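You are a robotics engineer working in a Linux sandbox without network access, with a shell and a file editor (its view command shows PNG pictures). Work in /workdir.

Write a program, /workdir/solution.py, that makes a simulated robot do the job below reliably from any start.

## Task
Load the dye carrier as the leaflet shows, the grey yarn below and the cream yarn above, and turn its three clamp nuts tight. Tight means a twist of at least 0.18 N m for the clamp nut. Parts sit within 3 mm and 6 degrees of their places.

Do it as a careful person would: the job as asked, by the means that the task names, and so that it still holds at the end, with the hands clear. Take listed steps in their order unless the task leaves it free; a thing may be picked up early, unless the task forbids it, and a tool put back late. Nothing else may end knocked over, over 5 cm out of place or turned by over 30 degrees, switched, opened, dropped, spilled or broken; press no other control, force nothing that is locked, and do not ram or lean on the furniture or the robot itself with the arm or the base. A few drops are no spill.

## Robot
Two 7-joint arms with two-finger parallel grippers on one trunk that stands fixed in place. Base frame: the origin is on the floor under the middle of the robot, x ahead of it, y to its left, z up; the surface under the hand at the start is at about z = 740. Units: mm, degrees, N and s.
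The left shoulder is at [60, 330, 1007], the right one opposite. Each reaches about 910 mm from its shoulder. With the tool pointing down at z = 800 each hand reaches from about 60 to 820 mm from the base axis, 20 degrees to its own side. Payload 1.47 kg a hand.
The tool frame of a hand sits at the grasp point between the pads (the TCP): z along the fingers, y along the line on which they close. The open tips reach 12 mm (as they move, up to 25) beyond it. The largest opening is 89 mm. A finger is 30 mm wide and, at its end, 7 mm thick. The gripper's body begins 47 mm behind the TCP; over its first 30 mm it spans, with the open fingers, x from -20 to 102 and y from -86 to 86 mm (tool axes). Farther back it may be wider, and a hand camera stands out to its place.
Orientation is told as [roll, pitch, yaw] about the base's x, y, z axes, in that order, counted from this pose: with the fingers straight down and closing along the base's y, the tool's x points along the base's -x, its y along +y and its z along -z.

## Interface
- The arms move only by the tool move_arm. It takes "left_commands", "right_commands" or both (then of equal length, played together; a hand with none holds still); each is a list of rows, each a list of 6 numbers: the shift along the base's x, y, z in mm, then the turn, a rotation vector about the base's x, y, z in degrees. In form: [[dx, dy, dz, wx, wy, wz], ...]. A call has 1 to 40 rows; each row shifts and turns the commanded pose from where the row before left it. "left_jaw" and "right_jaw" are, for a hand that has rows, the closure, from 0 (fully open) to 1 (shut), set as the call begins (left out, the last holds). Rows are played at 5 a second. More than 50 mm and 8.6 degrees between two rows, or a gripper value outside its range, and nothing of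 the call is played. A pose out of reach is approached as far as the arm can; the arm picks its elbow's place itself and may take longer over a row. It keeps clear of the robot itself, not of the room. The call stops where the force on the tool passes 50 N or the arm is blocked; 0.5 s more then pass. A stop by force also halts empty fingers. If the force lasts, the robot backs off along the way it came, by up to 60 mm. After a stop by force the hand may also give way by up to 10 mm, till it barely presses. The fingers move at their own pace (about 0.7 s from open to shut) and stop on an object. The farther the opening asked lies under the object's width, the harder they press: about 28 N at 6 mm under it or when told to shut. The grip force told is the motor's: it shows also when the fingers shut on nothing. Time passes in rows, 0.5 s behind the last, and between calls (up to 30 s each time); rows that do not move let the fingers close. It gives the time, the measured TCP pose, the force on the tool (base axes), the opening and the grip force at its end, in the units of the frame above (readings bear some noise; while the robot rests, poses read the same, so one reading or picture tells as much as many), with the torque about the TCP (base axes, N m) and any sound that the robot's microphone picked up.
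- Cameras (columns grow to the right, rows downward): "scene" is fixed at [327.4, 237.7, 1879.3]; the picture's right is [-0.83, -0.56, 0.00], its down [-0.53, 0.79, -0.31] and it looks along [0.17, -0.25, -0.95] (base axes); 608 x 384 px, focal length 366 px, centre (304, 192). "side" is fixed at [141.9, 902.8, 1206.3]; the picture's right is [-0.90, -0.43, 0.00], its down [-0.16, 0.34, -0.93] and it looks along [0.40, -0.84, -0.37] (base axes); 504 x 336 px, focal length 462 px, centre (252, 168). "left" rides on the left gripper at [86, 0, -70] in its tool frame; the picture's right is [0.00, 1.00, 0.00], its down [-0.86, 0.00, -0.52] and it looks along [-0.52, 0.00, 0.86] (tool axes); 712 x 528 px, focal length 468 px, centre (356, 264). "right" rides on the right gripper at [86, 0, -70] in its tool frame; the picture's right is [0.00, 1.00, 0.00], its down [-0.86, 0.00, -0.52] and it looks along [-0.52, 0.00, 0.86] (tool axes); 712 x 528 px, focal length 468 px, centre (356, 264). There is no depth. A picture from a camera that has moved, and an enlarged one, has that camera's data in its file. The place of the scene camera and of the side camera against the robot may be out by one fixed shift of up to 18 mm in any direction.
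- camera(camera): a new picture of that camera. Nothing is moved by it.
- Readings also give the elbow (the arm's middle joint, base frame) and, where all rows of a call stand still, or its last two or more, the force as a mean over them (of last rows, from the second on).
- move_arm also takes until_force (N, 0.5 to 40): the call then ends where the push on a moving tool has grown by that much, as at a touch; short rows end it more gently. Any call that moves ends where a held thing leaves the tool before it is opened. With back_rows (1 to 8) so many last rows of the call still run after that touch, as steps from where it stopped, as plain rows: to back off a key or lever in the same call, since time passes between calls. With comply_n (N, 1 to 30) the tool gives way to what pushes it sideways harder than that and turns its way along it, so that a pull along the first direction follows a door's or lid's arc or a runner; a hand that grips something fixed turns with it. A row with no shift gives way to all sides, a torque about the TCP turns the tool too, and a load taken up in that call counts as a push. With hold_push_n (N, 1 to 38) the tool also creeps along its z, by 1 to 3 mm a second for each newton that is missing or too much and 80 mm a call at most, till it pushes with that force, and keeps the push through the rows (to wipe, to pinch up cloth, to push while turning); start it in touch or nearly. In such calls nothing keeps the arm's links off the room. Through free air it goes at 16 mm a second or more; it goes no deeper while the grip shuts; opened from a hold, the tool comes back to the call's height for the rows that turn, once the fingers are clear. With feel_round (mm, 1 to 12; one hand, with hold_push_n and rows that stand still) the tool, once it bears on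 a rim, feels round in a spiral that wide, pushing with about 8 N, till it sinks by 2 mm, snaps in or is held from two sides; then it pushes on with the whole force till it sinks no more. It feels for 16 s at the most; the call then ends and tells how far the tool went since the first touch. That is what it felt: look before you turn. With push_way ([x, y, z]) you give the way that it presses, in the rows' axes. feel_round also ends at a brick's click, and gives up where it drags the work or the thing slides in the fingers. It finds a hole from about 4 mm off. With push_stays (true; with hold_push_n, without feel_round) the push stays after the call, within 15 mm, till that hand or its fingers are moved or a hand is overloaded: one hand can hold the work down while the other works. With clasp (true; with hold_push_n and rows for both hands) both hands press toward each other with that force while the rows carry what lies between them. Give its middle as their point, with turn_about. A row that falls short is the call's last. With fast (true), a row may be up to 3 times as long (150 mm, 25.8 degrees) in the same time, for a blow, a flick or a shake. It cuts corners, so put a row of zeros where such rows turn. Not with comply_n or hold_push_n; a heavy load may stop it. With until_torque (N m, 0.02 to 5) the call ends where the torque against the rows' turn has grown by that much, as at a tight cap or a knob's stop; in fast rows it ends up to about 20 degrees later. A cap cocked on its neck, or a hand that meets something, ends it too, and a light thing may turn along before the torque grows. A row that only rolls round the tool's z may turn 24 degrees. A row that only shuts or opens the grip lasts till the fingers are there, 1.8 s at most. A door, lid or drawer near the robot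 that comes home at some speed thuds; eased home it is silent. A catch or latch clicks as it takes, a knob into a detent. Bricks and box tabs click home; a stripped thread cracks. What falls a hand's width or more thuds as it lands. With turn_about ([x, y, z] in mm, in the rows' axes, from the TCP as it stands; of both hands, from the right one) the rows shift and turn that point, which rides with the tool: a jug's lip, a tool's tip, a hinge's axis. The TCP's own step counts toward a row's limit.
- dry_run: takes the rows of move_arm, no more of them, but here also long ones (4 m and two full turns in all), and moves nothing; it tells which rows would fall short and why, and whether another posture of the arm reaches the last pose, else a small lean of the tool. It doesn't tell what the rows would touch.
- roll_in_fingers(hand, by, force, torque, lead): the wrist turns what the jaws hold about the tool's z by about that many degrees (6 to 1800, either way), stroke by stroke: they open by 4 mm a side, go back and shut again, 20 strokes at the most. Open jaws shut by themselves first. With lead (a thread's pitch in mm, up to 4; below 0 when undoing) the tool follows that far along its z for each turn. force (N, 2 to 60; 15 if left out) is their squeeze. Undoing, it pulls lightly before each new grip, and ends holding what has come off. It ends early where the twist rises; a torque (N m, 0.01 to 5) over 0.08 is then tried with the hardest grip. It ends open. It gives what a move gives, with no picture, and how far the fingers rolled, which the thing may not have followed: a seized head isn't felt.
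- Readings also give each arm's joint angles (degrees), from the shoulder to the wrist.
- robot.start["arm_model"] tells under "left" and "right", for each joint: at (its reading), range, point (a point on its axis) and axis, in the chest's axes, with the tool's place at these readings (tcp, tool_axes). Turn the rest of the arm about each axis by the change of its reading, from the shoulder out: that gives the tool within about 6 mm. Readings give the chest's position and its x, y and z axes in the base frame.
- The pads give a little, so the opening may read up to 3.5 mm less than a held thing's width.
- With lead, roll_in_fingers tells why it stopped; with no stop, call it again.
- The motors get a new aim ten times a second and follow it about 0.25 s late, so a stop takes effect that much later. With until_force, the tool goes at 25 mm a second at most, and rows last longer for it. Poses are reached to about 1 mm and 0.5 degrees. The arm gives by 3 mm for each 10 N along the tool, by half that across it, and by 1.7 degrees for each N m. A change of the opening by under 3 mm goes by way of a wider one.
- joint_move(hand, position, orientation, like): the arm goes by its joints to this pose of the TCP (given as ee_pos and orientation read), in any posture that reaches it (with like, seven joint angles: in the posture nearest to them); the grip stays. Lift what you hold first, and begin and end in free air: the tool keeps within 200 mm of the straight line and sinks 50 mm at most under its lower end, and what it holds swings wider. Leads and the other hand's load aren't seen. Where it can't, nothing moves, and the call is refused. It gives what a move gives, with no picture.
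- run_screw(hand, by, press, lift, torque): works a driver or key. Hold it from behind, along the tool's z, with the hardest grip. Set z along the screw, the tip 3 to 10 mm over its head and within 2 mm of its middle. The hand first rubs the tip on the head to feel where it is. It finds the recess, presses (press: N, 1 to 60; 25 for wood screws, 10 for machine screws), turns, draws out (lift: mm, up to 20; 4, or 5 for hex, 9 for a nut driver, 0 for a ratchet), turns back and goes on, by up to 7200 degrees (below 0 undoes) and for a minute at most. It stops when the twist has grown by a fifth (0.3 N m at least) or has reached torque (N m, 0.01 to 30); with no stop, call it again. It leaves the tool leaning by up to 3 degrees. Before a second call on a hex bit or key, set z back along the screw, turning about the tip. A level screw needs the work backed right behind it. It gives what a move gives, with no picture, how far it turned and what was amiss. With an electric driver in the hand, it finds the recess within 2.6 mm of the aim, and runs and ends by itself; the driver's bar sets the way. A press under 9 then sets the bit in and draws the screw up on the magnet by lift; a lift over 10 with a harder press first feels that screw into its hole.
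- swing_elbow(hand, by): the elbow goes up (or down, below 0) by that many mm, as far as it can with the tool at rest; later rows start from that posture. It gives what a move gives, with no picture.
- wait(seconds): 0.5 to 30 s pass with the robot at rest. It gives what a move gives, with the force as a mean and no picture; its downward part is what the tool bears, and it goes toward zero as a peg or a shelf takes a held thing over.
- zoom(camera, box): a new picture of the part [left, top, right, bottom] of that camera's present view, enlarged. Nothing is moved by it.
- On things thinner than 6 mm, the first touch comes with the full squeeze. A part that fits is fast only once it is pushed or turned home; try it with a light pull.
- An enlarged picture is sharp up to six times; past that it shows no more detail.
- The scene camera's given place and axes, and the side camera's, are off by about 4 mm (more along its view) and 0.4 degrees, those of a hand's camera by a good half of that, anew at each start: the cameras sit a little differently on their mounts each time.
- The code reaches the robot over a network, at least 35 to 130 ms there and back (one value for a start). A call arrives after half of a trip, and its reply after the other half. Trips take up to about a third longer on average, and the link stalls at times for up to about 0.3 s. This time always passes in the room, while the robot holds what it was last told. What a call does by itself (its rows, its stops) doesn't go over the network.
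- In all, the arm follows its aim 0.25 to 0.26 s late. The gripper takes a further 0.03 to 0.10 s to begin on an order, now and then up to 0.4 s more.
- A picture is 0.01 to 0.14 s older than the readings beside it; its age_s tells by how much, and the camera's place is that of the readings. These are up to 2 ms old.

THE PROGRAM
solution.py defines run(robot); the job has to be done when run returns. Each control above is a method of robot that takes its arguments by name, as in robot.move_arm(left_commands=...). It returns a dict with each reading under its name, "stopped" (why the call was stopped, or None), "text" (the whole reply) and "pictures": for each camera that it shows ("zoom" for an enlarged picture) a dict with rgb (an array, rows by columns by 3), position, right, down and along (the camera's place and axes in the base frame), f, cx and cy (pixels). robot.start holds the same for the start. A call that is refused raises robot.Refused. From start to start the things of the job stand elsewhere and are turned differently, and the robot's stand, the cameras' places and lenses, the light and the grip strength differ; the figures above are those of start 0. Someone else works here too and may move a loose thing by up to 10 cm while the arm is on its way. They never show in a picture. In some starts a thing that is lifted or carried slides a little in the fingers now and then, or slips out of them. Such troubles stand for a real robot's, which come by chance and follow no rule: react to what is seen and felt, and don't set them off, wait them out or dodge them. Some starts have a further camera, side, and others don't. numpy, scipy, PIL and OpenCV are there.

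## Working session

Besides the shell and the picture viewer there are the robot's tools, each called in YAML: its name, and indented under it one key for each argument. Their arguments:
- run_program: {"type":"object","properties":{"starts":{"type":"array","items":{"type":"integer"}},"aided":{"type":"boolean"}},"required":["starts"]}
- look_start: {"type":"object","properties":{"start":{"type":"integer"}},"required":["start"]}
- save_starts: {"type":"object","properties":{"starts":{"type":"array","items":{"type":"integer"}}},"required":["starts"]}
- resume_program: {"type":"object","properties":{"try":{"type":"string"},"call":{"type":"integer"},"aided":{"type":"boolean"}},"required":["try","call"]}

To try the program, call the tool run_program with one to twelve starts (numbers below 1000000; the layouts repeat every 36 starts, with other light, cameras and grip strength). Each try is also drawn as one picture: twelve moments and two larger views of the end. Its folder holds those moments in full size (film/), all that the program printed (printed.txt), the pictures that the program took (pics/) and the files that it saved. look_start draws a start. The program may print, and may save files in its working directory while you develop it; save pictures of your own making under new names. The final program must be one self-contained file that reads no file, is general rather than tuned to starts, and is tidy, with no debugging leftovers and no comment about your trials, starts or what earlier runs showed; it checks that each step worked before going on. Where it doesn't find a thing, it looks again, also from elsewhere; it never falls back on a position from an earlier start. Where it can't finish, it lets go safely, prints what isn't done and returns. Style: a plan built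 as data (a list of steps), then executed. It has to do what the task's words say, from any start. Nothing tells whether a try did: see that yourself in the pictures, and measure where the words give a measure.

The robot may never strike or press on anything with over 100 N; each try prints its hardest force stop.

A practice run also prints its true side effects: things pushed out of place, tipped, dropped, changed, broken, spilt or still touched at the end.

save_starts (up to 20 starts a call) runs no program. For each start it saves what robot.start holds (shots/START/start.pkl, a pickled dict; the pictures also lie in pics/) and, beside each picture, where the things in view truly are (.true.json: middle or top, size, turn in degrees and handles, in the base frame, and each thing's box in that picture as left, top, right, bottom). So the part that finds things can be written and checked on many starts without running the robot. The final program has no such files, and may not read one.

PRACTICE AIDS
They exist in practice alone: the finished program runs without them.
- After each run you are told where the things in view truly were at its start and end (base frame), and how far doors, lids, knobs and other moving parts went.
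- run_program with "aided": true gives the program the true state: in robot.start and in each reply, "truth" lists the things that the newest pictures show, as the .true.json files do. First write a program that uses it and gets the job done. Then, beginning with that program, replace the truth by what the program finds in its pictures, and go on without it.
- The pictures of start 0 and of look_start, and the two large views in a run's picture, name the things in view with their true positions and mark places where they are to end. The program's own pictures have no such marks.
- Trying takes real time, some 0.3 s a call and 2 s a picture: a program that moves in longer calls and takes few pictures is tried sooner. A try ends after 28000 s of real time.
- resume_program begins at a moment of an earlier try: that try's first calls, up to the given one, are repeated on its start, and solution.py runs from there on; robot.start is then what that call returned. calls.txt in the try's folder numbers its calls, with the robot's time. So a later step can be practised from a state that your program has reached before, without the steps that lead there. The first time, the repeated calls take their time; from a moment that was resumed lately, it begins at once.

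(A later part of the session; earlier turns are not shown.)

```bash
cd /workdir && cat src/a_head.py src/d_find.py
```

```text
"""Load the dye carrier: steel seats, grey yarn, red spacers, cream yarn, then three clamp nuts turned tight.

Units are mm, degrees, N and N m; places are in the robot's base frame.
"""
from copy import copy
from dataclasses import dataclass, field, replace
from functools import partial
from itertools import permutations, product
from typing import NamedTuple

import cv2
import numpy as np
from scipy.ndimage import gaussian_filter1d
from scipy.spatial.transform import Rotation


# ---------------------------------------------------------------- the things and the job

@dataclass(frozen=True)
class Kind:
    """A sort of ring-shaped part."""
    name: str
    height: float
    radius: float           # of the wall that the fingers hold
    eye: float              # radius of the plainest circle round the bore, as seen from afar
    circles: tuple          # radius, and depth below the top, of the edges round its top face
    bite: float             # how far the fingertips go below the top face
    look: tuple             # least and most redness, yellowness, brightness and roughness of its top face
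    flange: float = 0.0     # radius of a washer under the wall
    grain: float = 0.35     # size of surface detail that is not an edge


SEAT = Kind('steel seat', 13, 17.9, 7.2, ((17.9, 0.9), (17, 0), (8, 0), (6.5, 1.5)), 11,
            ((-0.1, 0.1), (-0.25, 0.1), (-0.45, 2), (0, 0.06)))
GREY = Kind('grey yarn package', 42, 26.4, 9.8, ((25.2, 0), (10, 0), (8.2, 0), (6.6, 1.4)), 20,
            ((-0.1, 0.07), (-0.15, 0.05), (-0.9, 0.25), (0.02, 1)), grain=0.65)
SPACER = Kind('red spacer', 9, 23.8, 7.0, ((23.8, 0), (8, 0), (6.5, 1.5)), 8,
              ((0.35, 2), (0.35, 2), (-1, 0.5), (0, 0.06)))
CREAM = replace(GREY, name='cream yarn package', look=((0, 0.2), (0.06, 0.35), (-0.25, 1.2), (0.02, 1)))
NUT = Kind('clamp nut', 21, 15.35, 5.6, ((15.35, 0), (6.3, 0), (5.35, 1)), 15,
           ((-0.1, 0.1), (-0.2, 0.06), (-1.5, -0.15), (0, 0.04)), flange=20.7)
LAYERS = (SEAT, GREY, SPACER, CREAM, NUT)       # the leaflet's order, from the bottom up

TABLE = 740.0                   # height of the table top
REGION = (220, 1020, -760, 820)  # x and y limits of the search
MAT = 9.0                       # thickness of a mat
FLANGE = 3.0                    # thickness of the nut's washer
PLATE = (125.0, 42.5, 24.0)     # half length, half width and height of the carrier's base
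FILLET = 3.0                    # radius of its rounded edges
SPINDLES = (-85.0, 0.0, 85.0)   # along the base
SHANK = 6.0                     # radius of a spindle
THREAD = 10.0                   # length of its threaded end
TIP = 138.0                     # spindle tips over the table
LEAFLET = (212.0, 315.0, 20.0)   # half its width, the length of its face and how far that leans back
UP = np.array([0.0, 0.0, 1.0])


class Trouble(Exception):
    """A step did not work out; it may be tried again."""


# ---------------------------------------------------------------- geometry

def unit(v):
    return v / np.maximum(np.linalg.norm(v, axis=-1, keepdims=True), 1e-9)


def cross(a, b):
    return np.array([a[1] * b[2] - a[2] * b[1], a[2] * b[0] - a[0] * b[2], a[0] * b[1] - a[1] * b[0]])


def turn(vector):
    """Rotation matrix of a rotation vector in degrees."""
    return cv2.Rodrigues(np.radians(vector, dtype=float))[0]


def turn_between(a, b):
    """Rotation vector that takes orientation a to orientation b."""
    return Rotation.from_matrix(b @ a.T).as_rotvec(degrees=True)


def angle_between(a, b):
    return np.degrees(np.arccos(np.clip(a @ b, -1, 1)))


def upright_to(axis):
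    """The shortest rotation that takes the vertical to an axis; by way of a half turn if that points down."""
    if axis[2] < -0.8:
        return upright_to(-axis) * [1, -1, -1]
    return turn(unit(cross(UP, axis)) * angle_between(UP, axis))


def heading(degrees):
    return np.array([np.cos(np.radians(degrees)), np.sin(np.radians(degrees)), 0.0])


RING = np.array([heading(a) for a in range(0, 360, 10)])


def apart(a, b):
    """Distance as seen from above."""
    return np.hypot(a[..., 0] - b[..., 0], a[..., 1] - b[..., 1])


def grid(box, step, z):
    """Points of a level grid over (x0, x1, y0, y1); rows follow x and columns y."""
    x, y = np.meshgrid(np.arange(box[0], box[1], step), np.arange(box[2], box[3], step), indexing='ij')
    return np.stack([x, y, np.full(x.shape, float(z))], -1)


def tip_reach(gap):
    """How far the fingertips stand beyond the TCP at an opening."""
    return np.interp(gap, [0, 27, 36, 45, 53, 63, 71, 89], [24.8, 25, 24.4, 23.5, 22.4, 20.6, 18.4, 12.2])


class Drum(NamedTuple):
    """A solid cylinder; `circles` are the edges round its top face, if they are more than a plain rim."""
    foot: np.ndarray
    axis: np.ndarray
    radius: float
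    height: float
    circles: tuple = ()

    def outline(self, lens):
        """Points and tangents of its rims and of its two sides as seen from a lens."""
        u = unit(cross(self.axis, lens - self.foot + 1e-6))
        v = cross(self.axis, u)
        top = self.foot + self.height * self.axis
        circles = self.circles or ((self.radius, 0),)
        face = [radius for radius, depth in circles if not depth]
        bevel, from_above = self.radius - max(face), unit(lens - top) @ self.axis > 0.2
        points, tangents = [], []
        for radius, depth in (*circles, (self.radius, self.height - bevel)):
            a = np.linspace(0, 2 * np.pi, int(24 + radius), endpoint=False)[:, None]
            ring = top - depth * self.axis + radius * (np.cos(a) * u + np.sin(a) * v)
            seen = np.ones(len(a), bool)
            if 0 < depth < self.height / 2 and from_above:  # a chamfer's lower edge is drawn where it appears on the top
                ring += (lens - ring) * depth / ((lens - ring) @ self.axis)[:, None]
                out = np.linalg.norm(ring - top, axis=1)
                seen = (out < min(face)) | (out > max(face))
            points.append(ring[seen])
            tangents.append((np.cos(a) * v - np.sin(a) * u)[seen])
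        along = np.arange(2, self.height - 1, 3.0)[:, None] * self.axis
        s = min(self.radius / max(abs((lens - self.foot) @ v), 1e-6), 1.0)
        for side in (-1, 1):
            points.append(self.foot + along + self.radius * (side * np.sqrt(1 - s * s) * u - s * v))
            tangents.append(np.broadcast_to(self.axis, along.shape))
        return np.vstack(points), np.vstack(tangents)

    def distance(self, points):
        h = (points - self.foot) @ self.axis
        r = np.linalg.norm(points - self.foot - h[..., None] * self.axis, axis=-1)
        return outside(np.stack([r - self.radius, abs(h - self.height / 2) - self.height / 2], -1))

    def hides(self, points, lens):
        """Which points lie behind or inside it."""
        start, way = points - self.foot, lens - points
        h, dh = start @ self.axis, way @ self.axis + 1e-9
        p, dp = start - h[..., None] * self.axis, way - dh[..., None] * self.axis
        t0, t1 = (0.2 - h) / dh, (self.height - 0.2 - h) / dh
        first, last = np.maximum(np.minimum(t0, t1), 0), np.minimum(np.maximum(t0, t1), 1)
        t = np.clip(-(p * dp).sum(-1) / ((dp * dp).sum(-1) + 1e-9), first, last)
        return (first < last) & (np.linalg.norm(p + t[..., None] * dp, axis=-1) < self.radius - 0.1)


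class Box(NamedTuple):
    """A solid box: its middle, its axes as columns and half its size."""
    middle: np.ndarray
    axes: np.ndarray
    half: np.ndarray

    def distance(self, points):
        return outside(abs((points - self.middle) @ self.axes) - self.half)


def outside(excess):
    """Signed distance from a solid, given how far a point is beyond each of its faces."""
    return np.linalg.norm(np.maximum(excess, 0), axis=-1) + np.minimum(excess.max(-1), 0)


def box_hides(low, high, points, lens):
    """Which points lie behind an axis-parallel box."""
    way = lens - points + 1e-9
    a, b = (np.array(low) - points) / way, (np.array(high) - points) / way
    return np.maximum(np.minimum(a, b).max(-1), 0) < np.minimum(np.maximum(a, b).min(-1), 1)


class Body:
    """Something made of drums, whose outline can be laid on a picture."""

    def outline(self, lens):
        return [np.vstack(a) for a in zip(*(drum.outline(lens) for drum in self.drums()))]

    def hides(self, points, lens):
        return np.any([drum.hides(points, lens) for drum in self.drums()], axis=0)


@dataclass(eq=False)
class Part(Body):
    """One part: the middle of its top face and its axis."""
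    kind: Kind
    top: np.ndarray
    axis: np.ndarray = field(default_factory=lambda: UP)

    @property
    def foot(self):
        return self.top - self.kind.height * self.axis

    @property
    def middle(self):
        return (self.top + self.foot) / 2

    @property
    def tilt(self):
        return round(angle_between(self.axis, UP), 1)

    @property
    def fallen(self):
        return self.tilt > 60

    @property
    def lowest(self):
        downhill = -unit(UP - self.axis[2] * self.axis)
        return min((drum.foot + rise * drum.axis + drum.radius * downhill
                    for drum in self.drums() for rise in (0, drum.height)), key=lambda point: point[2])

    @property
    def pivot(self):
        return self.top

    @property
    def grain(self):
        return self.kind.grain

    def drums(self):
        k = self.kind
        if not k.flange:
            return [Drum(self.foot, self.axis, k.radius, k.height, k.circles)]
        return [Drum(self.foot, self.axis, k.flange, FLANGE),
                Drum(self.foot + FLANGE * self.axis, self.axis, k.radius, k.height - FLANGE, k.circles)]

    def moved(self, shift, rotation=(0, 0, 0)):
        return replace(self, top=self.top + shift, axis=turn(rotation) @ self.axis)


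@dataclass(eq=False)
class Carrier(Body):
    """The dye carrier: the middle of its underside, the heading of its long side and how many parts each spindle has."""
    pivot: np.ndarray
    yaw: float
    loads: list = field(default_factory=lambda: [0, 0, 0])
    grain = 0.35

    @property
    def axes(self):
        return turn([0, 0, self.yaw])

    @property
    def plate(self):
        return Box(self.pivot, self.axes, np.array(PLATE))

    def on_spindle(self, spindle, height):
        return self.pivot + SPINDLES[spindle] * heading(self.yaw) + height * UP

    def tip(self, spindle):
        return self.on_spindle(spindle, TIP)

    def seated(self, spindle, layer):
        """The part of a layer where it belongs."""
        return Part(LAYERS[layer], self.on_spindle(spindle, PLATE[2] + sum(k.height for k in LAYERS[:layer + 1])))

    def drums(self):
        drums = []
        for spindle, load in enumerate(self.loads):
            drums += [Drum(self.on_spindle(spindle, PLATE[2]), UP, SHANK, TIP - THREAD - PLATE[2]),
                      Drum(self.on_spindle(spindle, TIP - THREAD), UP, SHANK - 1, THREAD - 0.5)]
            drums += [drum for layer in range(load) for drum in self.seated(spindle, layer).drums()]
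        return drums

    def outline(self, lens):
        lines = [super().outline(lens)]
        for across, side, rise in product((0, 1), (-1, 1), (-1, 1)):
            out, along = side * self.axes[:, across], self.axes[:, 1 - across]
            points = (self.pivot + (PLATE[across] - FILLET) * out + (PLATE[2] / 2 + rise * (PLATE[2] / 2 - FILLET)) * UP
                      + np.arange(6 - PLATE[1 - across], PLATE[1 - across] - 5, 4)[:, None] * along)
            normal = unit(cross(along, points[0] - lens))
            normal *= np.sign(normal @ out)
            if normal[2] * rise > 0:
                lines.append((points + FILLET * normal, np.broadcast_to(along, points.shape)))
        return [np.vstack(a) for a in zip(*lines)]

    def hides(self, points, lens):
        size = np.array(PLATE) - FILLET / 2
        return super().hides(points, lens) | box_hides(size * [-1, -1, 0] + FILLET / 2 * UP, size,
                                                       (points - self.pivot) @ self.axes, (lens - self.pivot) @ self.axes)

    def moved(self, shift, rotation=(0, 0, 0)):
        return replace(self, pivot=self.pivot + shift, yaw=self.yaw + rotation[2])


# ---------------------------------------------------------------- finding things

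def edge_field(view, points):
    """Edges of the picture laid on a grid: doubled gradient directions, of length near 1 where an edge is plain."""
    light = cv2.GaussianBlur(view.sample(points), (0, 0), 0.7)
    x, y = cv2.Sobel(light, -1, 0, 1, scale=1 / 8), cv2.Sobel(light, -1, 1, 0, scale=1 / 8)
    xx, yy, xy = (cv2.transform(a * b, np.ones((1, 3))) for a, b in ((x, x), (y, y), (x, y)))
    seen = cv2.resize(np.uint8(view.shows(points[::3, ::3])), points.shape[1::-1], interpolation=cv2.INTER_NEAREST)
    return cv2.erode(seen, np.ones((5, 5))) / (xx + yy + 0.027 ** 2) * (xx - yy + 2j * xy)


def match(edges, pattern):
    """Correlation of an edge field with a pattern of doubled normals."""
    pattern = pattern / abs(pattern).sum()
    return sum(cv2.filter2D(np.float32(take(edges)), -1, np.float32(take(pattern)), borderType=cv2.BORDER_CONSTANT)
               for take in (np.real, np.imag))


def pattern_grid(reach, step):
    n = np.arange(-int(reach / step) - 3, int(reach / step) + 4) * step
    return n[:, None] + 1j * n[None, :]


def ring_pattern(radius, width, step):
    z = pattern_grid(radius + width, step)
    return np.exp(-0.5 * ((abs(z) - radius) / width) ** 2 + 2j * np.angle(z))


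def face_look(view, part):
    """Redness, yellowness, brightness and roughness of a part's top face, and the darkness of its bore."""
    k = part.kind
    circle = RING @ upright_to(part.axis).T
    face, bore, around = (view.sample(part.top + np.linspace(*radii, 12)[:, None, None] * circle)
                          for radii in ((k.eye + 2, k.radius - 2), (0, 5), (k.radius + 14, k.radius + 24)))
    colour = np.median(face, (0, 1))
    rough = np.median(abs(np.diff(face.mean(-1), axis=0)).mean(0))
    return (*(colour[0] - colour[1:] - view.tint), colour.mean() - np.median(around.mean(-1)), rough,
            colour.mean() - np.percentile(bore.mean(-1), 25))


def looks_right(part, views, loose=True):
    """Whether a part's face has the colour and grain of its kind; a loose one also its brightness and a dark bore.

    Of a fallen part only the colour counts."""
    face = Part(part.kind, part.middle) if part.fallen else part
    looks = [face_look(view, face) for view in views if view.shows(face.top)]
    if not looks:
        return False
    *look, bore = np.median(looks, axis=0)
    red, yellow, bright, rough = (low <= value <= high for value, (low, high) in zip(look, part.kind.look))
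    return red and yellow and (part.fallen or rough and (not loose or bright and bore > 0.15))


def sightings(view, step=1.5):
    """Parts that one picture suggests: two concentric circles of a kind's size on a face of its look."""
    found = []
    for kinds in ((SPACER, SEAT, NUT), (GREY, CREAM)):
        points = view.ground(TABLE + MAT / 2 + np.mean([kind.height for kind in kinds]), step)
        edges = edge_field(view, points)
        rings = {radius: match(edges, ring_pattern(radius, 1.05, step))
                 for radius in {r for kind in kinds for r in (kind.eye, kind.radius)}}
        for kind in kinds:
            score = rings[kind.eye] + rings[kind.radius]
            peaks = (score == cv2.dilate(score, np.ones((17, 17)))) & (rings[kind.eye] > 0.45) & (score > 0.85)
            for point, value in zip(points[peaks], score[peaks]):
                part = Part(kind, view.at_height(view.project(point), TABLE + MAT / 2 + kind.height))
                if looks_right(part, [view]):
                    found.append((value, part))
    return found


def find_plate(views, last=None, step=2.5):
    """The carrier, from the rectangle of its base; it keeps the loads and the way round that it last had."""
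    points = grid((300, 850, -350, 450), step, TABLE + PLATE[2] - 1)
    fields = [edge_field(view, points) for view in views]
    edges = sum(fields) / (sum(view.shows(points) for view in views) + 0.5)
    z, guesses = pattern_grid(np.hypot(*PLATE[:2]), step), []
    for yaw in range(0, 180, 3):
        local = z * np.exp(-1j * np.radians(yaw))
        x, y = abs(local.real) - PLATE[0], abs(local.imag) - PLATE[1]
        pattern = np.exp(-x ** 2 / 12) * (y < -3) * 2 - np.exp(-y ** 2 / 12) * (x < -3)
        score = match(edges, pattern * np.exp(2j * np.radians(yaw)))
        at = np.unravel_index(score.argmax(), score.shape)
        guess = Carrier(points[at] - (PLATE[2] - 1) * UP, yaw)
        if last:
            guess = Carrier(guess.pivot, last.yaw + (yaw - last.yaw + 90) % 180 - 90, last.loads)
        guesses.append((score[at], guess))
    fits = [fit([guess], views, [STANDING], (8, 4, 2))[0] for _, guess in sorted(guesses, key=lambda g: -g[0])[:6]]
    return max(fits, key=lambda carrier: sum(support(carrier, views)))


def table_picture(views, points):
    """The colours that most pictures show at the points of a grid, without the cameras' tints."""
    seen = np.array([view.shows(points) for view in views])
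    layers = np.array([view.sample(points) + np.float32([0, *view.tint]) for view in views])
    layers = np.sort(np.where(seen[..., None], layers, np.inf), axis=0)
    picture = np.take_along_axis(layers, (seen.sum(0) // 2)[None, ..., None], 0)[0]
    return np.where(np.isinf(picture), np.median(picture[seen.any(0)]), picture)


def find_mats(views, step=2.5):
    """The blue mats, as boxes."""
    points = grid(REGION, step, TABLE + MAT)
    picture = table_picture(views, points)
    blue = cv2.morphologyEx(np.uint8(picture[..., 2] - picture[..., 0] > 0.12), cv2.MORPH_OPEN, np.ones((7, 7)))
    count, labels = cv2.connectedComponents(blue)
    mats = []
    for cells in (points[labels == label] for label in range(1, count)):
        if len(cells) * step ** 2 > 150 ** 2:
            middle, size, yaw = cv2.minAreaRect(np.float32(cells[:, :2]))
            mats.append(Box(np.r_[middle, TABLE], turn([0, 0, yaw]), np.r_[np.add(size, step) / 2, MAT]))
    return mats


def find_leaflet(views, step=2.5):
    """The leaflet as a box that leans back, from the bright lower edge of its face."""
    points = grid((600, *REGION[1:]), step, TABLE)
    light = table_picture(views, points).mean(-1)
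    rise = np.clip(np.roll(light, -2, 0) - np.roll(light, 2, 0), -0.2, 0.6)
    rise[[0, 1, -2, -1]] = 0
    z, guesses = pattern_grid(LEAFLET[0], step), []
    for yaw in range(-30, 31):
        local = z * np.exp(-1j * np.radians(yaw))
        score = match(rise, np.exp(-local.real ** 2 / 8) * (abs(local.imag) < LEAFLET[0]))
        guesses.append((score.max(), yaw, points[np.unravel_index(score.argmax(), score.shape)]))
    score, yaw, edge = max(guesses, key=lambda guess: guess[0])
    axes = turn([0, 0, yaw]) @ turn([0, LEAFLET[2], 0])
    half = np.array([100, LEAFLET[0] + 10, LEAFLET[1] / 2])
    return [Box(edge + axes @ (half * [1, 0, 1]), axes, half)] if score > 0.2 else []


def gathered(views, carrier):
    """The sightings of several pictures put together; where kinds compete for a place, the two likeliest."""
    groups = []
    for score, part in sorted(((score, part) for view in views for score, part in sightings(view)
                               if not carrier.hides(part.top, view.lens)), key=lambda found: -found[0]):
        group = next((g for g in groups if g[0][1].kind is part.kind and apart(g[0][1].top, part.top) < 24), None)
        if group is None:
            groups.append(group := [])
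        group.append(((score - 0.8) ** 2, part))
    guesses = []
    for group in sorted(groups, key=lambda g: -sum(weight for weight, _ in g)):
        weights, parts = zip(*group)
        part = Part(parts[0].kind, np.average([p.top for p in parts], axis=0, weights=weights))
        rivals = [weight for weight, other in guesses if apart(other.top, part.top) < 38]
        if len(rivals) < 2 and sum(weights) > 0.25 * max(rivals, default=0):
            guesses.append((sum(weights), part))
    return guesses


def showing(part, views, others):
    return [view for view in views if view.shows(part.top + np.array([[9, 0, 0], [-9, 0, 0], [0, 9, 0], [0, -9, 0]])).all()
            and not any(other.hides(part.top, view.lens) for other in others)]


def is_plain(part, views, others):
    """Whether every picture bears a fitted part out."""
    return min(support(part, views, others), default=0) > 0.45 and looks_right(part, views, loose=False)


def lowered(part, lens, floor):
    """A part slid along the line of sight till its lowest point is at a height."""
    sight = part.top - lens
    return part.moved(sight * (floor - part.lowest[2]) / sight[2])


class Bench:
    """What is known to be on the table."""

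    def __init__(self):
        self.carrier, self.mats, self.leaflet = None, [], []
        self.wall = -530.0  # the arms stay on this side of it; only things seen beyond it move it out
        self.trust = {}     # for each loose part, how well the last pictures of it bore it out
        self.tried = []     # place and facing of each grasp so far

    @property
    def parts(self):
        return list(self.trust)

    def loose(self, kind, least=0.5):
        return [part for part, trust in self.trust.items() if part.kind is kind and trust >= least]

    @property
    def fixtures(self):
        """The leaflet, and the wall that may run along the table's right end."""
        return self.leaflet + [Box(np.array([0, self.wall - 500, 0]), np.eye(3), np.array([3000, 500, 3000]))]

    def solids(self, without=None):
        """All that the arms must keep clear of."""
        things, solids = [part for part in self.trust if part is not without], self.fixtures
        if self.carrier:
            things.append(self.carrier)
            solids.append(self.carrier.plate._replace(half=PLATE - FILLET * UP))
        return solids + [drum for thing in things for drum in thing.drums()]

    def floor(self, points, radius=0.0):
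        """Height of the table top, a mat or the carrier's base under points or within a radius of them."""
        level = points * [1, 1, 0] + TABLE * UP
        return TABLE + np.max([box.half[2] * (box.distance(level) < radius) for box in [self.carrier.plate, *self.mats]], axis=0)

    def missing(self, kind):
        """How many parts of a kind are not on the carrier yet."""
        return sum(load <= LAYERS.index(kind) for load in self.carrier.loads)

    def lacks(self, kind):
        return len(self.loose(kind)) < self.missing(kind)

    def others(self, part):
        return [self.carrier] + [other for other in self.trust if apart(other.top, part.top) > 32]

    def resting(self, part, lens):
        """A part lowered to the likeliest floor."""
        lowest = part.lowest
        floors = (TABLE, TABLE + MAT, self.floor(lowest, 10))
        return lowered(part, lens, min(floors, key=lambda z: abs(z - lowest[2]) + 5 * (z != self.floor(lowest))))

    def examine(self, guess, views):
        """The part that best fits the pictures near a guess. It is taken to lie flat, or as it lay, unless they tell otherwise."""
        others, lens = self.others(guess), np.mean([view.lens for view in views], axis=0)
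        level = fitted(Part(guess.kind, guess.top), views, LEVEL, (4, 2), others).body
        best = fitted(self.resting(level, lens), views, STANDING, (2, 1.5), others)
        if guess.tilt:
            best = likeliest([best, fitted(guess, views, TILTED, (3, 1.5), others)])
        off_mat = unit((TABLE - self.floor(level.top + (guess.kind.radius + 9) * RING)) @ RING)
        if best.trust > (0.84 if np.linalg.norm(off_mat) > 0.5 else 0.73):
            return best
        axes = [guess.axis] + [turn(18 * heading(a)) @ UP for a in range(0, 360, 60)]
        free = likeliest(fitted(replace(guess, axis=axis), views, LYING, (4, 2), others) for axis in axes).body
        free = fitted(self.resting(fitted(free, views, LYING, (2,), others).body, lens), views, TILTED, (2, 1.5), others)
        margin = 0.04 if off_mat @ unit(free.body.axis * [1, 1, 0]) > 0.7 else 0.15
        return free if free.body.tilt > 7 and free.trust > best.trust + margin else best

    def confirm(self, part, views):
        """A known part as close pictures show it, or None if it is not there."""
        trust, found = self.examine(part, views)
        self.trust.pop(part, None)
        if not is_plain(found, views, self.others(found)):
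            return None
        self.put(found, max(trust, 0.6))
        return found

    def put(self, part, trust):
        others = self.others(part)
        self.trust = {other: t for other, t in self.trust.items() if other in others} | {part: trust}

    def calibrate(self, views, mounts):
        """Find the carrier and the fixtures, and correct the cameras' mounts so that all pictures agree."""
        self.carrier, self.trust = find_plate(views), {}
        guesses, plain = gathered(views, self.carrier), []
        for weight, part in guesses:
            if weight > 0.6 and all(apart(part.top, other.top) > 38 for other in plain):
                plain.append(part)
        self.carrier, *_ = fit([self.carrier] + plain, views, [STANDING] + [LYING] * len(plain), (9, 7, 5, 3), (), mounts)
        self.mats = find_mats(views)
        self.update(views, guesses)
        slacks = [STANDING] + [TILTED if part.tilt else STANDING for part in self.parts]
        self.carrier, *parts = fit([self.carrier] + self.parts, views, slacks, (2.5, 1.5, 1.5), (), mounts)
        self.trust = dict(zip(parts, self.trust.values()))
        self.leaflet = find_leaflet(views)

    def update(self, views, guesses=None):
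        """Check the known parts against new pictures and add those that have turned up."""
        for part in self.parts:
            if shown := showing(part, views, self.others(part)):
                self.trust[part] = fitted(part, shown, STILL, (2.5,), self.others(part)).trust or self.trust[part]
        for _, guess in guesses or gathered(views, self.carrier):
            rival = max([self.trust[part] for part in self.trust if part not in self.others(guess)], default=0)
            if rival < 0.7 and (shown := showing(guess, views, self.others(guess))):
                trust, part = self.examine(guess, shown)
                if trust > max(0.58, rival) and looks_right(part, shown):
                    self.put(part, trust)
        for kind in LAYERS:
            for part in sorted(self.loose(kind, 0), key=lambda p: -self.trust[p])[self.missing(kind):]:
                del self.trust[part]
        self.wall = min([self.wall] + [part.top[1] - 95 for part in self.parts if self.trust[part] > 0.65])

    def strays(self, views, step=2.5):
        """Places where the pictures show the outline of something unknown of about a part's size, the plainest first."""
        points, total, count = grid(REGION, step, TABLE + 22), 0, 0
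        known = [drum._replace(radius=drum.radius + 4) for thing in [self.carrier, *self.parts] for drum in thing.drums()]
        for view in views:
            seen = view.shows(points)
            unknown, behind = seen.copy(), view.at_height(view.project(points[seen]), TABLE)
            unknown[seen] = ~np.any([drum.hides(behind, view.lens) for drum in known], axis=0)
            edges = edge_field(view, points) * unknown
            rings = np.max([match(edges, ring_pattern(radius, 3, step)) for radius in (17, 22, 27)], axis=0)
            total, count = total + cv2.GaussianBlur(np.maximum(rings, 0) ** 2, (0, 0), 2), count + seen
        score = total / (count + 1) * (count > 1)
        peaks = (score == cv2.dilate(score, np.ones((21, 21)))) & (score > 0)
        points = points[peaks][np.argsort(-score[peaks])]
        keep = np.min([solid.distance(points * [1, 1, 0] + (TABLE + MAT) * UP) for solid in known + self.fixtures], axis=0) > 6
        return points[keep]

    def discover(self, kind, views):
        """Add the part of a kind that best explains an unknown outline, however it may lie."""
        tilts = (25, 105) if kind.flange else (25, 90) if kind.height > kind.radius else (25,)
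        axes = [UP, -UP][:1 + bool(kind.flange)] + [turn(t * heading(a)) @ UP for t in tilts for a in range(0, 360, 30)]
        found = []
        for point in self.strays(views)[:5]:
            others = self.others(Part(kind, point))
            shown = showing(Part(kind, point), views, others)
            if len(shown := sorted(shown, key=lambda view: np.linalg.norm(view.lens - point))[:4]) > 1:
                lens, floor = np.mean([view.lens for view in shown], axis=0), self.floor(point, 8)
                guesses = [lowered(Part(kind, point + kind.height / 2 * axis, axis), lens, floor) for axis in axes]
                part = likeliest(fitted(guess, shown, TUMBLED, (9, 5, 2.5), others) for guess in guesses).body
                trust, part = fitted(part, shown, LYING, (2.5, 1.5), others)
                if TABLE - 6 < part.lowest[2] < floor + 6 and is_plain(part, shown, others):
                    found.append(Fitted(trust, part))
        if found and (best := likeliest(found)).trust > 0.6:
            self.put(best.body, best.trust)
```

```bash
cd /workdir && cat src/e_hand.py; cat x_log.py; cat lg
```

```text
# ---------------------------------------------------------------- one arm

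OPENING = 88.8          # of the open gripper
STRETCH = (250, 641)    # least and most distance of the wrist from the shoulder
TWIST = 150.0           # most that the last joint is turned either way
SLACK = 14.0            # how much wider than a part the fingers open
GIVE = 0.15             # how far the arm gives for each newton across the tool
ALOFT = TABLE + 172     # the hand and its load travel above this


class Pose(NamedTuple):
    """The TCP and the tool's axes as columns."""
    tcp: np.ndarray
    axes: np.ndarray

    @property
    def up(self):
        return -self.axes[:, 2]

    @property
    def facing(self):
        """Heading of the side that carries the camera."""
        x = upright_to(self.up).T @ self.axes[:, 0]
        return np.degrees(np.arctan2(x[1], x[0]))

    @property
    def exit(self):
        """The steepest way up that keeps the fingers as far from a part between them as they are."""
        return unit(UP - self.axes[2, 1] * self.axes[:, 1])

    def raised(self, by):
        return self.shifted(by * self.exit)

    def shifted(self, shift):
        return Pose(self.tcp + shift, self.axes)

    def carry(self, part):
        """A part given in the tool frame, in the base frame."""
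        return replace(part, top=self.tcp + self.axes @ part.top, axis=self.axes @ part.axis)

    def inside(self, part):
        """A part given in the base frame, in the tool frame."""
        return replace(part, top=(part.top - self.tcp) @ self.axes, axis=part.axis @ self.axes)


def posed(tcp, facing, up=UP):
    x = upright_to(up) @ heading(facing)
    return Pose(np.array(tcp, float), np.column_stack([x, cross(x, up), -up]))


def looking(target, facing, lean, distance):
    """The pose whose camera has a target in the middle of its picture; `lean` raises the camera's side."""
    axes = posed(target, facing, turn(lean * heading(facing - 90)) @ UP).axes
    return Pose(target - axes @ (LENS + distance * LENS_AXES[2]), axes)


def holding(held, part, facing):
    """The pose that brings a part in the fingers to the place of `part`."""
    y = unit(held.axis[1] * held.axis - [0, 1, 0])
    axes = upright_to(part.axis) @ turn([0, 0, facing]) @ np.array([cross(y, held.axis), y, held.axis])
    return Pose(part.top - axes @ held.top, axes)


def gripper_balls(gap):
    """The gripper as balls (x, y, z, radius) in the tool frame."""
    half, tip = gap / 2, tip_reach(gap)
    side = [(x, half + 3.5, tip - back, 3.5) for x in (-11.5, -4, 4, 11.5) for back in (3.5, 12, 24, 36)]
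    side += [(0, half + 7, tip - 17, 7), (0, half + 7, tip - 30, 7), (-5, half + 9, tip - 46, 11), (5, half + 9, tip - 46, 11),
             (0, half + 27, tip - 60, 11), (0, half + 39, tip - 75, 11), (0, 14, -68, 22), (0, 29, -68, 24),
             (0, 21, -105, 34), (0, 12, -145, 44), (-42, 12, -99, 24)]
    side += [(x, y, -53, 8) for x in (-14, 14) for y in (5, 16, 27)]
    middle = [(0, 0, -68, 22), (93, 0, -78, 23), (60, 0, -108, 10), (0, 0, -200, 46), (0, 0, -250, 50)]
    return np.vstack([side, np.multiply(side, [1, -1, 1, 1]), middle])


def wrapped(degrees):
    return (degrees + 180) % 360 - 180


class Hand:
    """One arm with its gripper and camera."""

    def __init__(self, robot, side, bench):
        self.robot, self.side, self.bench = robot, side, bench
        self.sign = 1 if side == 'left' else -1
        self.shoulder = np.array([60.0, 330.0 * self.sign, 1007.0])
        self.rest = posed((440, 500 if side == 'left' else -370, 1060), -20 * self.sign)
        self.other_arm = Box(np.array([270, -620 if side == 'left' else 750, 1280]), np.eye(3), np.array([290, 340, 250]))
        self.mount, self.tint = np.zeros(6), np.zeros(2)
        self.held = None        # what it holds, in the tool frame
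        self.reply = robot.start
        self.aim = self.pose    # the commanded pose

    def read(self, name):
        return np.array(self.reply[f'{self.side}_{name}'], float)

    @property
    def pose(self):
        orientation = Rotation.from_euler('xyz', self.read('orientation'), degrees=True).as_matrix()
        return Pose(self.read('ee_pos'), orientation * [-1, 1, -1])

    @property
    def gap(self):
        return float(self.read('finger_gap'))

    @property
    def load(self):
        """What it holds, in the base frame."""
        return self.pose.carry(self.held) if self.held else None

    # where it can go

    def azimuth(self, point):
        return np.degrees(np.arctan2(point[1] - self.shoulder[1], point[0] - self.shoulder[0]))

    def wrist(self, pose):
        joint = pose.tcp + 247 * pose.up
        out = joint - self.shoulder
        return joint - 76 * unit(out - (out @ pose.up) * pose.up)

    def stretch(self, pose):
        return np.linalg.norm(self.wrist(pose) - self.shoulder)

    def twist(self, pose):
        """About how far a pose turns the last joint."""
        return wrapped(pose.facing - self.azimuth(pose.tcp + 247 * pose.up))

    def reaches(self, pose):
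        return STRETCH[0] < self.stretch(pose) < STRETCH[1] and abs(self.twist(pose)) < TWIST

    def balls(self, poses, gap):
        """Centres and radii of balls that cover the gripper and the wrist at each pose."""
        local = gripper_balls(gap)
        centres = np.array([pose.tcp + local[:, :3] @ pose.axes.T for pose in poses])
        wrists = np.array([self.wrist(pose) for pose in poses])[:, None]
        forearms = wrists + 65 * self.sign * unit(np.cross(UP, wrists - self.shoulder))
        return np.hstack([centres, wrists, forearms]), np.r_[local[:, 3], 55, 50]

    def clearance(self, poses, gap, without=None):
        """For each pose, the least room between the arm and the things on the table."""
        centres, radii = self.balls(poses, gap)
        middle = centres.mean((0, 1))
        reach = np.linalg.norm(centres - middle, axis=-1).max() + 90
        near = [solid for solid in self.bench.solids(without) if solid.distance(middle) < reach] + [self.other_arm]
        return np.min([(solid.distance(centres) - radii).min(1) for solid in near], axis=0)

    def floor_lift(self, poses, width, margin=0.0):
        """For each pose, how far the fingers must stay above it to close on a width without scraping the floor."""
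        balls = [self.balls(poses, gap) for gap in (width, width + SLACK)]
        low = [(radii + 0.8 + self.bench.floor(centres, radii + margin) - centres[..., 2]).max(1) for centres, radii in balls]
        return np.maximum(np.max(low, axis=0), 0)

    def drawn_in(self, pose, by=0.0):
        """A pose brought level toward the shoulder, by at least so much and till it is within reach."""
        inward = -heading(self.azimuth(pose.tcp))
        pose = pose.shifted(by * inward)
        return pose.shifted(1.1 * max(self.stretch(pose) - STRETCH[1] + 2, 0) * inward)

    def aloft(self, pose, higher=0.0, nearer=0.0):
        """A pose raised till fingers and load are over the spindles."""
        lowest = min(pose.tcp[2] - 29, pose.carry(self.held).lowest[2] if self.held else np.inf)
        return self.drawn_in(pose.shifted((max(ALOFT - lowest, 0) + higher) * UP), nearer)

    def line(self, a, b, step):
        """Poses, a row apart, from a to b; the hand turns the way that keeps its last joint off its ends."""
        joint = self.sign * self.read('joint angles')[6]
        first, last = (joint + wrapped(twist - joint) if abs(wrapped(twist - joint)) < 45 else twist
                       for twist in (self.twist(a), self.twist(b)))
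        swing = wrapped(b.facing - a.facing)
        expected = last - first + self.azimuth(b.tcp) - self.azimuth(a.tcp)
        swing += 360 * round((expected - swing) / 360)
        count = max(np.linalg.norm(b.tcp - a.tcp) / step, (abs(swing) + angle_between(a.up, b.up)) / 7.5, 1)
        return [posed(a.tcp + t * (b.tcp - a.tcp), a.facing + t * swing, unit(a.up + t * (b.up - a.up)))
                for t in np.linspace(0, 1, int(np.ceil(count)) + 1)[1:]]

    def route(self, goal):
        """Poses that go up, across with room to spare, and down to a goal."""
        options = []
        for higher, nearer in product((0, 50, 110), (0, 50, 110)):
            a, b = self.aloft(self.aim), self.aloft(goal)
            a2, b2 = self.aloft(self.aim, higher, nearer), self.aloft(goal, higher, nearer)
            across = [self.aloft(pose) for pose in self.line(a, a2, 40) + self.line(a2, b2, 40) + self.line(b2, b, 40)]
            room = self.clearance([a] + across, max(self.gap, 70))
            path = self.line(self.aim, a, 25) + [a] + across + [b] + self.line(b, goal, 25) + [goal]
            options.append((room.min() - min(room[0] - 1, room[-1] - 1, 15), path))
            if options[-1][0] > 0:
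                break
        shortfall, path = max(options, key=lambda option: option[0])
        if shortfall < -12:
            raise Trouble(f'the {self.side} hand has no free way')
        return path

    # what it does

    def play(self, poses, gap=None, **options):
        """Move through the poses, one a row. Returns why the move was stopped, or None."""
        if gap is not None:
            options[f'{self.side}_jaw'] = float(np.clip(1 - gap / OPENING, 0, 1))
        for first in range(0, len(poses), 40):
            rows, aim = [], self.aim
            for pose in poses[first:first + 40]:
                row = np.round(np.r_[pose.tcp - aim.tcp, turn_between(aim.axes, pose.axes)], 1)
                aim = Pose(aim.tcp + row[:3], turn(row[3:]) @ aim.axes)
                rows.append(row.tolist())
            self.reply = self.robot.move_arm(**{f'{self.side}_commands': rows}, **options)
            self.aim = self.pose if self.reply['stopped'] else aim
            if self.reply['stopped']:
                return self.reply['stopped']
        return None

    def move(self, poses, gap=None, **options):
        """Move through free air."""
        if stopped := self.play(poses, gap, **options):
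            raise Trouble(f'the {self.side} hand was stopped: {stopped}')

    def travel(self, goal, gap=None):
        """Go to a pose by way of the free air over the table; near the wall in stages, watching the elbow."""
        for again in (False, True):
            if again or self.elbow_has_drifted():
                self.raise_elbow()
            path = self.route(goal)
            while path:
                count = max(next((i for i, pose in enumerate(path) if pose.tcp[1] < self.bench.wall + 360), len(path)), 4)
                self.move(path[:count], gap)
                path = path[count:]
                if path and self.aloft(self.aim).tcp[2] < self.aim.tcp[2] + 1 and self.elbow_has_drifted():
                    self.raise_elbow()
                    path[:1] = self.line(self.aim, path[0], 45)
            if np.linalg.norm(self.pose.tcp - goal.tcp) < 12:
                return
            self.aim = self.pose
        raise Trouble(f'the {self.side} hand did not get to its place')

    def elbow_has_drifted(self):
        """Whether the elbow stands well aside of the upright plane through shoulder and wrist, and can go back."""
        elbow = self.read('elbow')
        outward = self.sign * (elbow - self.shoulder) @ heading(self.azimuth(self.wrist(self.aim)) + 90)
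        return abs(self.twist(self.aim)) < TWIST + 15 and not -90 < outward < (20 if elbow[1] < self.bench.wall + 260 else 40)

    def raise_elbow(self):
        """Bring the elbow back over the arm."""
        self.rise()
        j = self.read('joint angles')
        upright = [wrapped(j[0] + j[2]), j[1], 0, j[3], 0, j[5], j[6]]
        try:
            self.reply = self.robot.joint_move(hand=self.side, position=self.read('ee_pos').tolist(),
                                               orientation=self.read('orientation').tolist(), like=upright)
        except self.robot.Refused:
            self.reply = self.robot.swing_elbow(hand=self.side, by=300)
        self.aim = self.pose

    def rise(self, least=0.0):
        """Go straight up into the free air, giving way to a spindle that the load may be on."""
        height = max(self.aloft(self.aim).tcp[2] - self.aim.tcp[2], least)
        if height > 1:
            self.move(self.line(self.aim, self.aim.shifted(height * UP), 8 if self.held else 20),
                      **({'comply_n': 4} if self.held else {}))
            self.aim = self.pose

    def feel_to(self, goal, force, **options):
        """Go straight to a pose close by; True if something is met on the way."""
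        stopped = self.play(self.line(self.aim, goal, 5), until_force=force, **options)
        if stopped or options:
            self.aim = self.pose
        self.check_grip()
        return bool(stopped)

    def feel_round(self, width):
        """Feel for the spindle's tip with the bore of the load, press the load down on it and ease off sideways."""
        self.play([self.aim] * 3, hold_push_n=6, feel_round=width, push_way=[0, 0, -1])
        self.aim = self.pose
        self.move([self.aim.shifted(GIVE * self.read('ft_force') * [1, 1, 0])])
        self.check_grip()

    def has_load(self):
        return self.held is not None and -5 < self.gap - 2 * self.held.kind.radius < 3

    def check_grip(self):
        if self.held and not self.has_load():
            raise Trouble(f'the {self.held.kind.name} has left the fingers')

    def twist_on(self, point):
        """The torque with which the hand turns clockwise about the vertical through a point."""
        return self.read('torque')[2] + cross(self.pose.tcp - point, self.read('ft_force'))[2] / 1000

    def grip(self, gap):
        self.play([self.aim], gap)

    def take(self, held):
        """Close the fingers on a part that is at a given place between them, and squeeze it if it is there."""
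        self.grip(2 * held.kind.radius - 8)
        self.held = held
        if not self.has_load():
            self.held = None
            raise Trouble(f'the fingers did not close on the {held.kind.name}')
        self.grip(0)

    def let_go(self):
        self.grip(2 * self.held.kind.radius + SLACK)
        self.held = None
        self.rise(25)

    def settle(self, target, within=0.5):
        """Correct what is left between the measured pose and a target close by."""
        for _ in range(4):
            shift, rotation = target.tcp - self.pose.tcp, turn_between(self.pose.axes, target.axes)
            if np.linalg.norm(shift) < within and np.linalg.norm(rotation) < 0.5:
                return
            if np.linalg.norm(shift) > 12 or np.linalg.norm(rotation) > 6:
                raise Trouble(f'the {self.side} hand did not get to its place')
            if shift @ self.read('ft_force') < -4 * np.linalg.norm(shift):
                raise Trouble(f'something is in the way of the {self.side} hand')
            self.move([Pose(self.aim.tcp + 0.9 * shift, turn(0.9 * rotation) @ self.aim.axes)] * 2)

    def look(self):
        picture = self.robot.camera(camera=self.side)['pictures'][self.side]
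        return View(picture, self.mount, self.tint, self.gap, self.load)


# ---- development log
import pickle as _pk, functools as _ft, time as _tm
np.set_printoptions(precision=2, suppress=True, linewidth=200)
_LOG = open('log.txt', 'w', buffering=1); _N = [0]; _T = [0]; _LOOKS = []; _JOB = []
def _say(*a): print(f'{_N[0]:4d} {_T[0]:6.1f}', *a, file=_LOG)
def _fmt(x):
    if isinstance(x, Part): return f'{x.kind.name[:5]}{x.top}{x.axis if x.tilt else ""}'
    if isinstance(x, Carrier): return f'car{x.pivot}{x.yaw:.2f}'
    if isinstance(x, Grasp): return f'G({x.cost:.1f} {x.hand.side} {_fmt(x.part)} lean {angle_between(x.held.axis, -UP):.0f} f{x.facing})'
    if isinstance(x, Hand): return x.side
    if isinstance(x, Kind): return x.name
    if isinstance(x, Pose): return f'P{x.tcp}f{x.facing:.0f}'
    if isinstance(x, (View, Job, Bench)): return ''
    if isinstance(x, (list, tuple)): return '(' + ' '.join(map(_fmt, x)) + ')'
    if isinstance(x, (float, np.floating)): return f'{x:.2f}'
    return str(x)
class _Robot:
    def __init__(s, r): s.r = r; s.start = r.start; s.Refused = r.Refused
    def __getattr__(s, name):
        def call(**k):
            _N[0] += 1
            try: o = getattr(s.r, name)(**k)
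            except s.r.Refused as e: _say('REFUSED', name, e); raise
            _T[0] = o.get('time_s', _T[0])
            h = 'left' if 'left_commands' in k else 'right'
            if name == 'move_arm' and (o['stopped'] or 'until_force' in k or 'until_torque' in k or 'hold_push_n' in k or len(k[h + '_commands']) == 1):
                _say('   mv', h[0], len(k[h + '_commands']), [x for x in k if 'comm' not in x], np.array(o[h + '_ee_pos']), 'F', np.array(o[h + '_ft_force']), 'T', np.array(o[h + '_torque']), 'yaw', o[h + '_orientation'][2], 'gap', o[h + '_finger_gap'], o[h + '_gripper_force'], (o['stopped'] or '').split('): ')[-1][:60], *[l.split('tool ')[-1] for l in o['text'].split('\n') if 'first touch' in l])
            if o.get('right_elbow') is not None and name != 'camera' and o['right_elbow'][1] < -375: _say('   ELBOW', np.array(o['right_elbow']), np.array(o['right_ee_pos']), np.array(o['right_joint angles']))
            for l in o['text'].split('\n'):
                if 'sound' in l or 'heard' in l or 'microph' in l: _say('   SOUND', l[:150])
            if name not in ('move_arm', 'camera'): _say('   ', name, o.get('stopped'))
            return o
        return call
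def _wrap(owner, name, before=True, after=None):
    f = getattr(owner, name) if owner else globals()[name]
    @_ft.wraps(f)
    def g(*a, **k):
        if before: _say(name, *map(_fmt, a))
        try: o = f(*a, **k)
        except Trouble as e:
            if not hasattr(e, 'said'): e.said = 1; _say('TROUBLE', name, e)
            raise
        if after: after(o, *a)
        return o
    if owner: setattr(owner, name, g)
    else: globals()[name] = g
_S = [None]; _support = support
def support(*a, **k):
    _S[0] = _support(*a, **k); return _S[0]
def _look(v, h):
    _LOOKS.append((_N[0], h.side, h.mount.copy(), h.gap, (h.held.kind.name, h.held.top, h.held.axis) if h.held else None, (h.bench.carrier.pivot, h.bench.carrier.yaw, list(h.bench.carrier.loads)) if h.bench.carrier else None))
    _pk.dump(_LOOKS, open('looks.pkl', 'wb'))
_wrap(Hand, 'look', False, _look)
_wrap(Hand, 'settle', False, lambda o, h, p, *a: _say('   settled', h.pose.tcp - p.tcp, turn_between(p.axes, h.pose.axes)))
_wrap(Bench, 'confirm', False, lambda o, b, p, v: _say('   confirm', _fmt(o), b.trust.get(o, 0) and round(b.trust[o], 2), np.array(_S[0])))
_wrap(Bench, 'calibrate', False, lambda o, b, v, m: _say('   calibrated', m, _fmt(b.carrier), len(b.parts), len(b.mats), len(b.leaflet), b.wall, np.array(list(b.trust.values()))))
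_wrap(Job, 'check_load', False, lambda o, j, h: _say('   held', _fmt(h.held), np.array(_support(h.held, [o.from_tool()]))))
_wrap(Job, 'check_carrier', False, lambda o, j, *v: _say('   ', _fmt(j.bench.carrier), np.array(_S[0])))
_wrap(Job, 'is_seated', False, lambda o, *a: _say('   seated', o, np.array(_S[0])))
_wrap(Job, 'on_spindle', False, lambda o, *a: _say('   on_spindle', _fmt(o)))
_wrap(Job, 'pull_tight', True, lambda o, *a: _say('   tight', o))
_wrap(Job, 'stroke', False, lambda o, j, h, s: _say('   stroke', _fmt(o), h.aim.tcp))
for _n in ('pick', 'put_down', 'bring_over', 'slide_down', 'start_nut', 'put_aside', 'spindle_views', 'withdraw', 'load', 'tighten', 'search', 'recover', 'find_carrier', 'survey', 'fetch'):
    if hasattr(Job, _n): _wrap(Job, _n, _n != 'fetch')
PLAN = [s._replace(skill=getattr(Job, s.skill.__name__)) for s in PLAN]; LEAVE = LEAVE._replace(skill=Job.withdraw)
_run = run
def run(robot):
    _run(_Robot(robot))
    _say('END', round(_tm.process_time()))
#!/bin/sh
# lg RUN [sed range]: compact log
sed -n "${2:-1,\$}p" runs/$1/log.txt | sed 's/  */ /g;s/\[ /[/g;s/ \]/]/g' | cut -c1-${W:-230}
```

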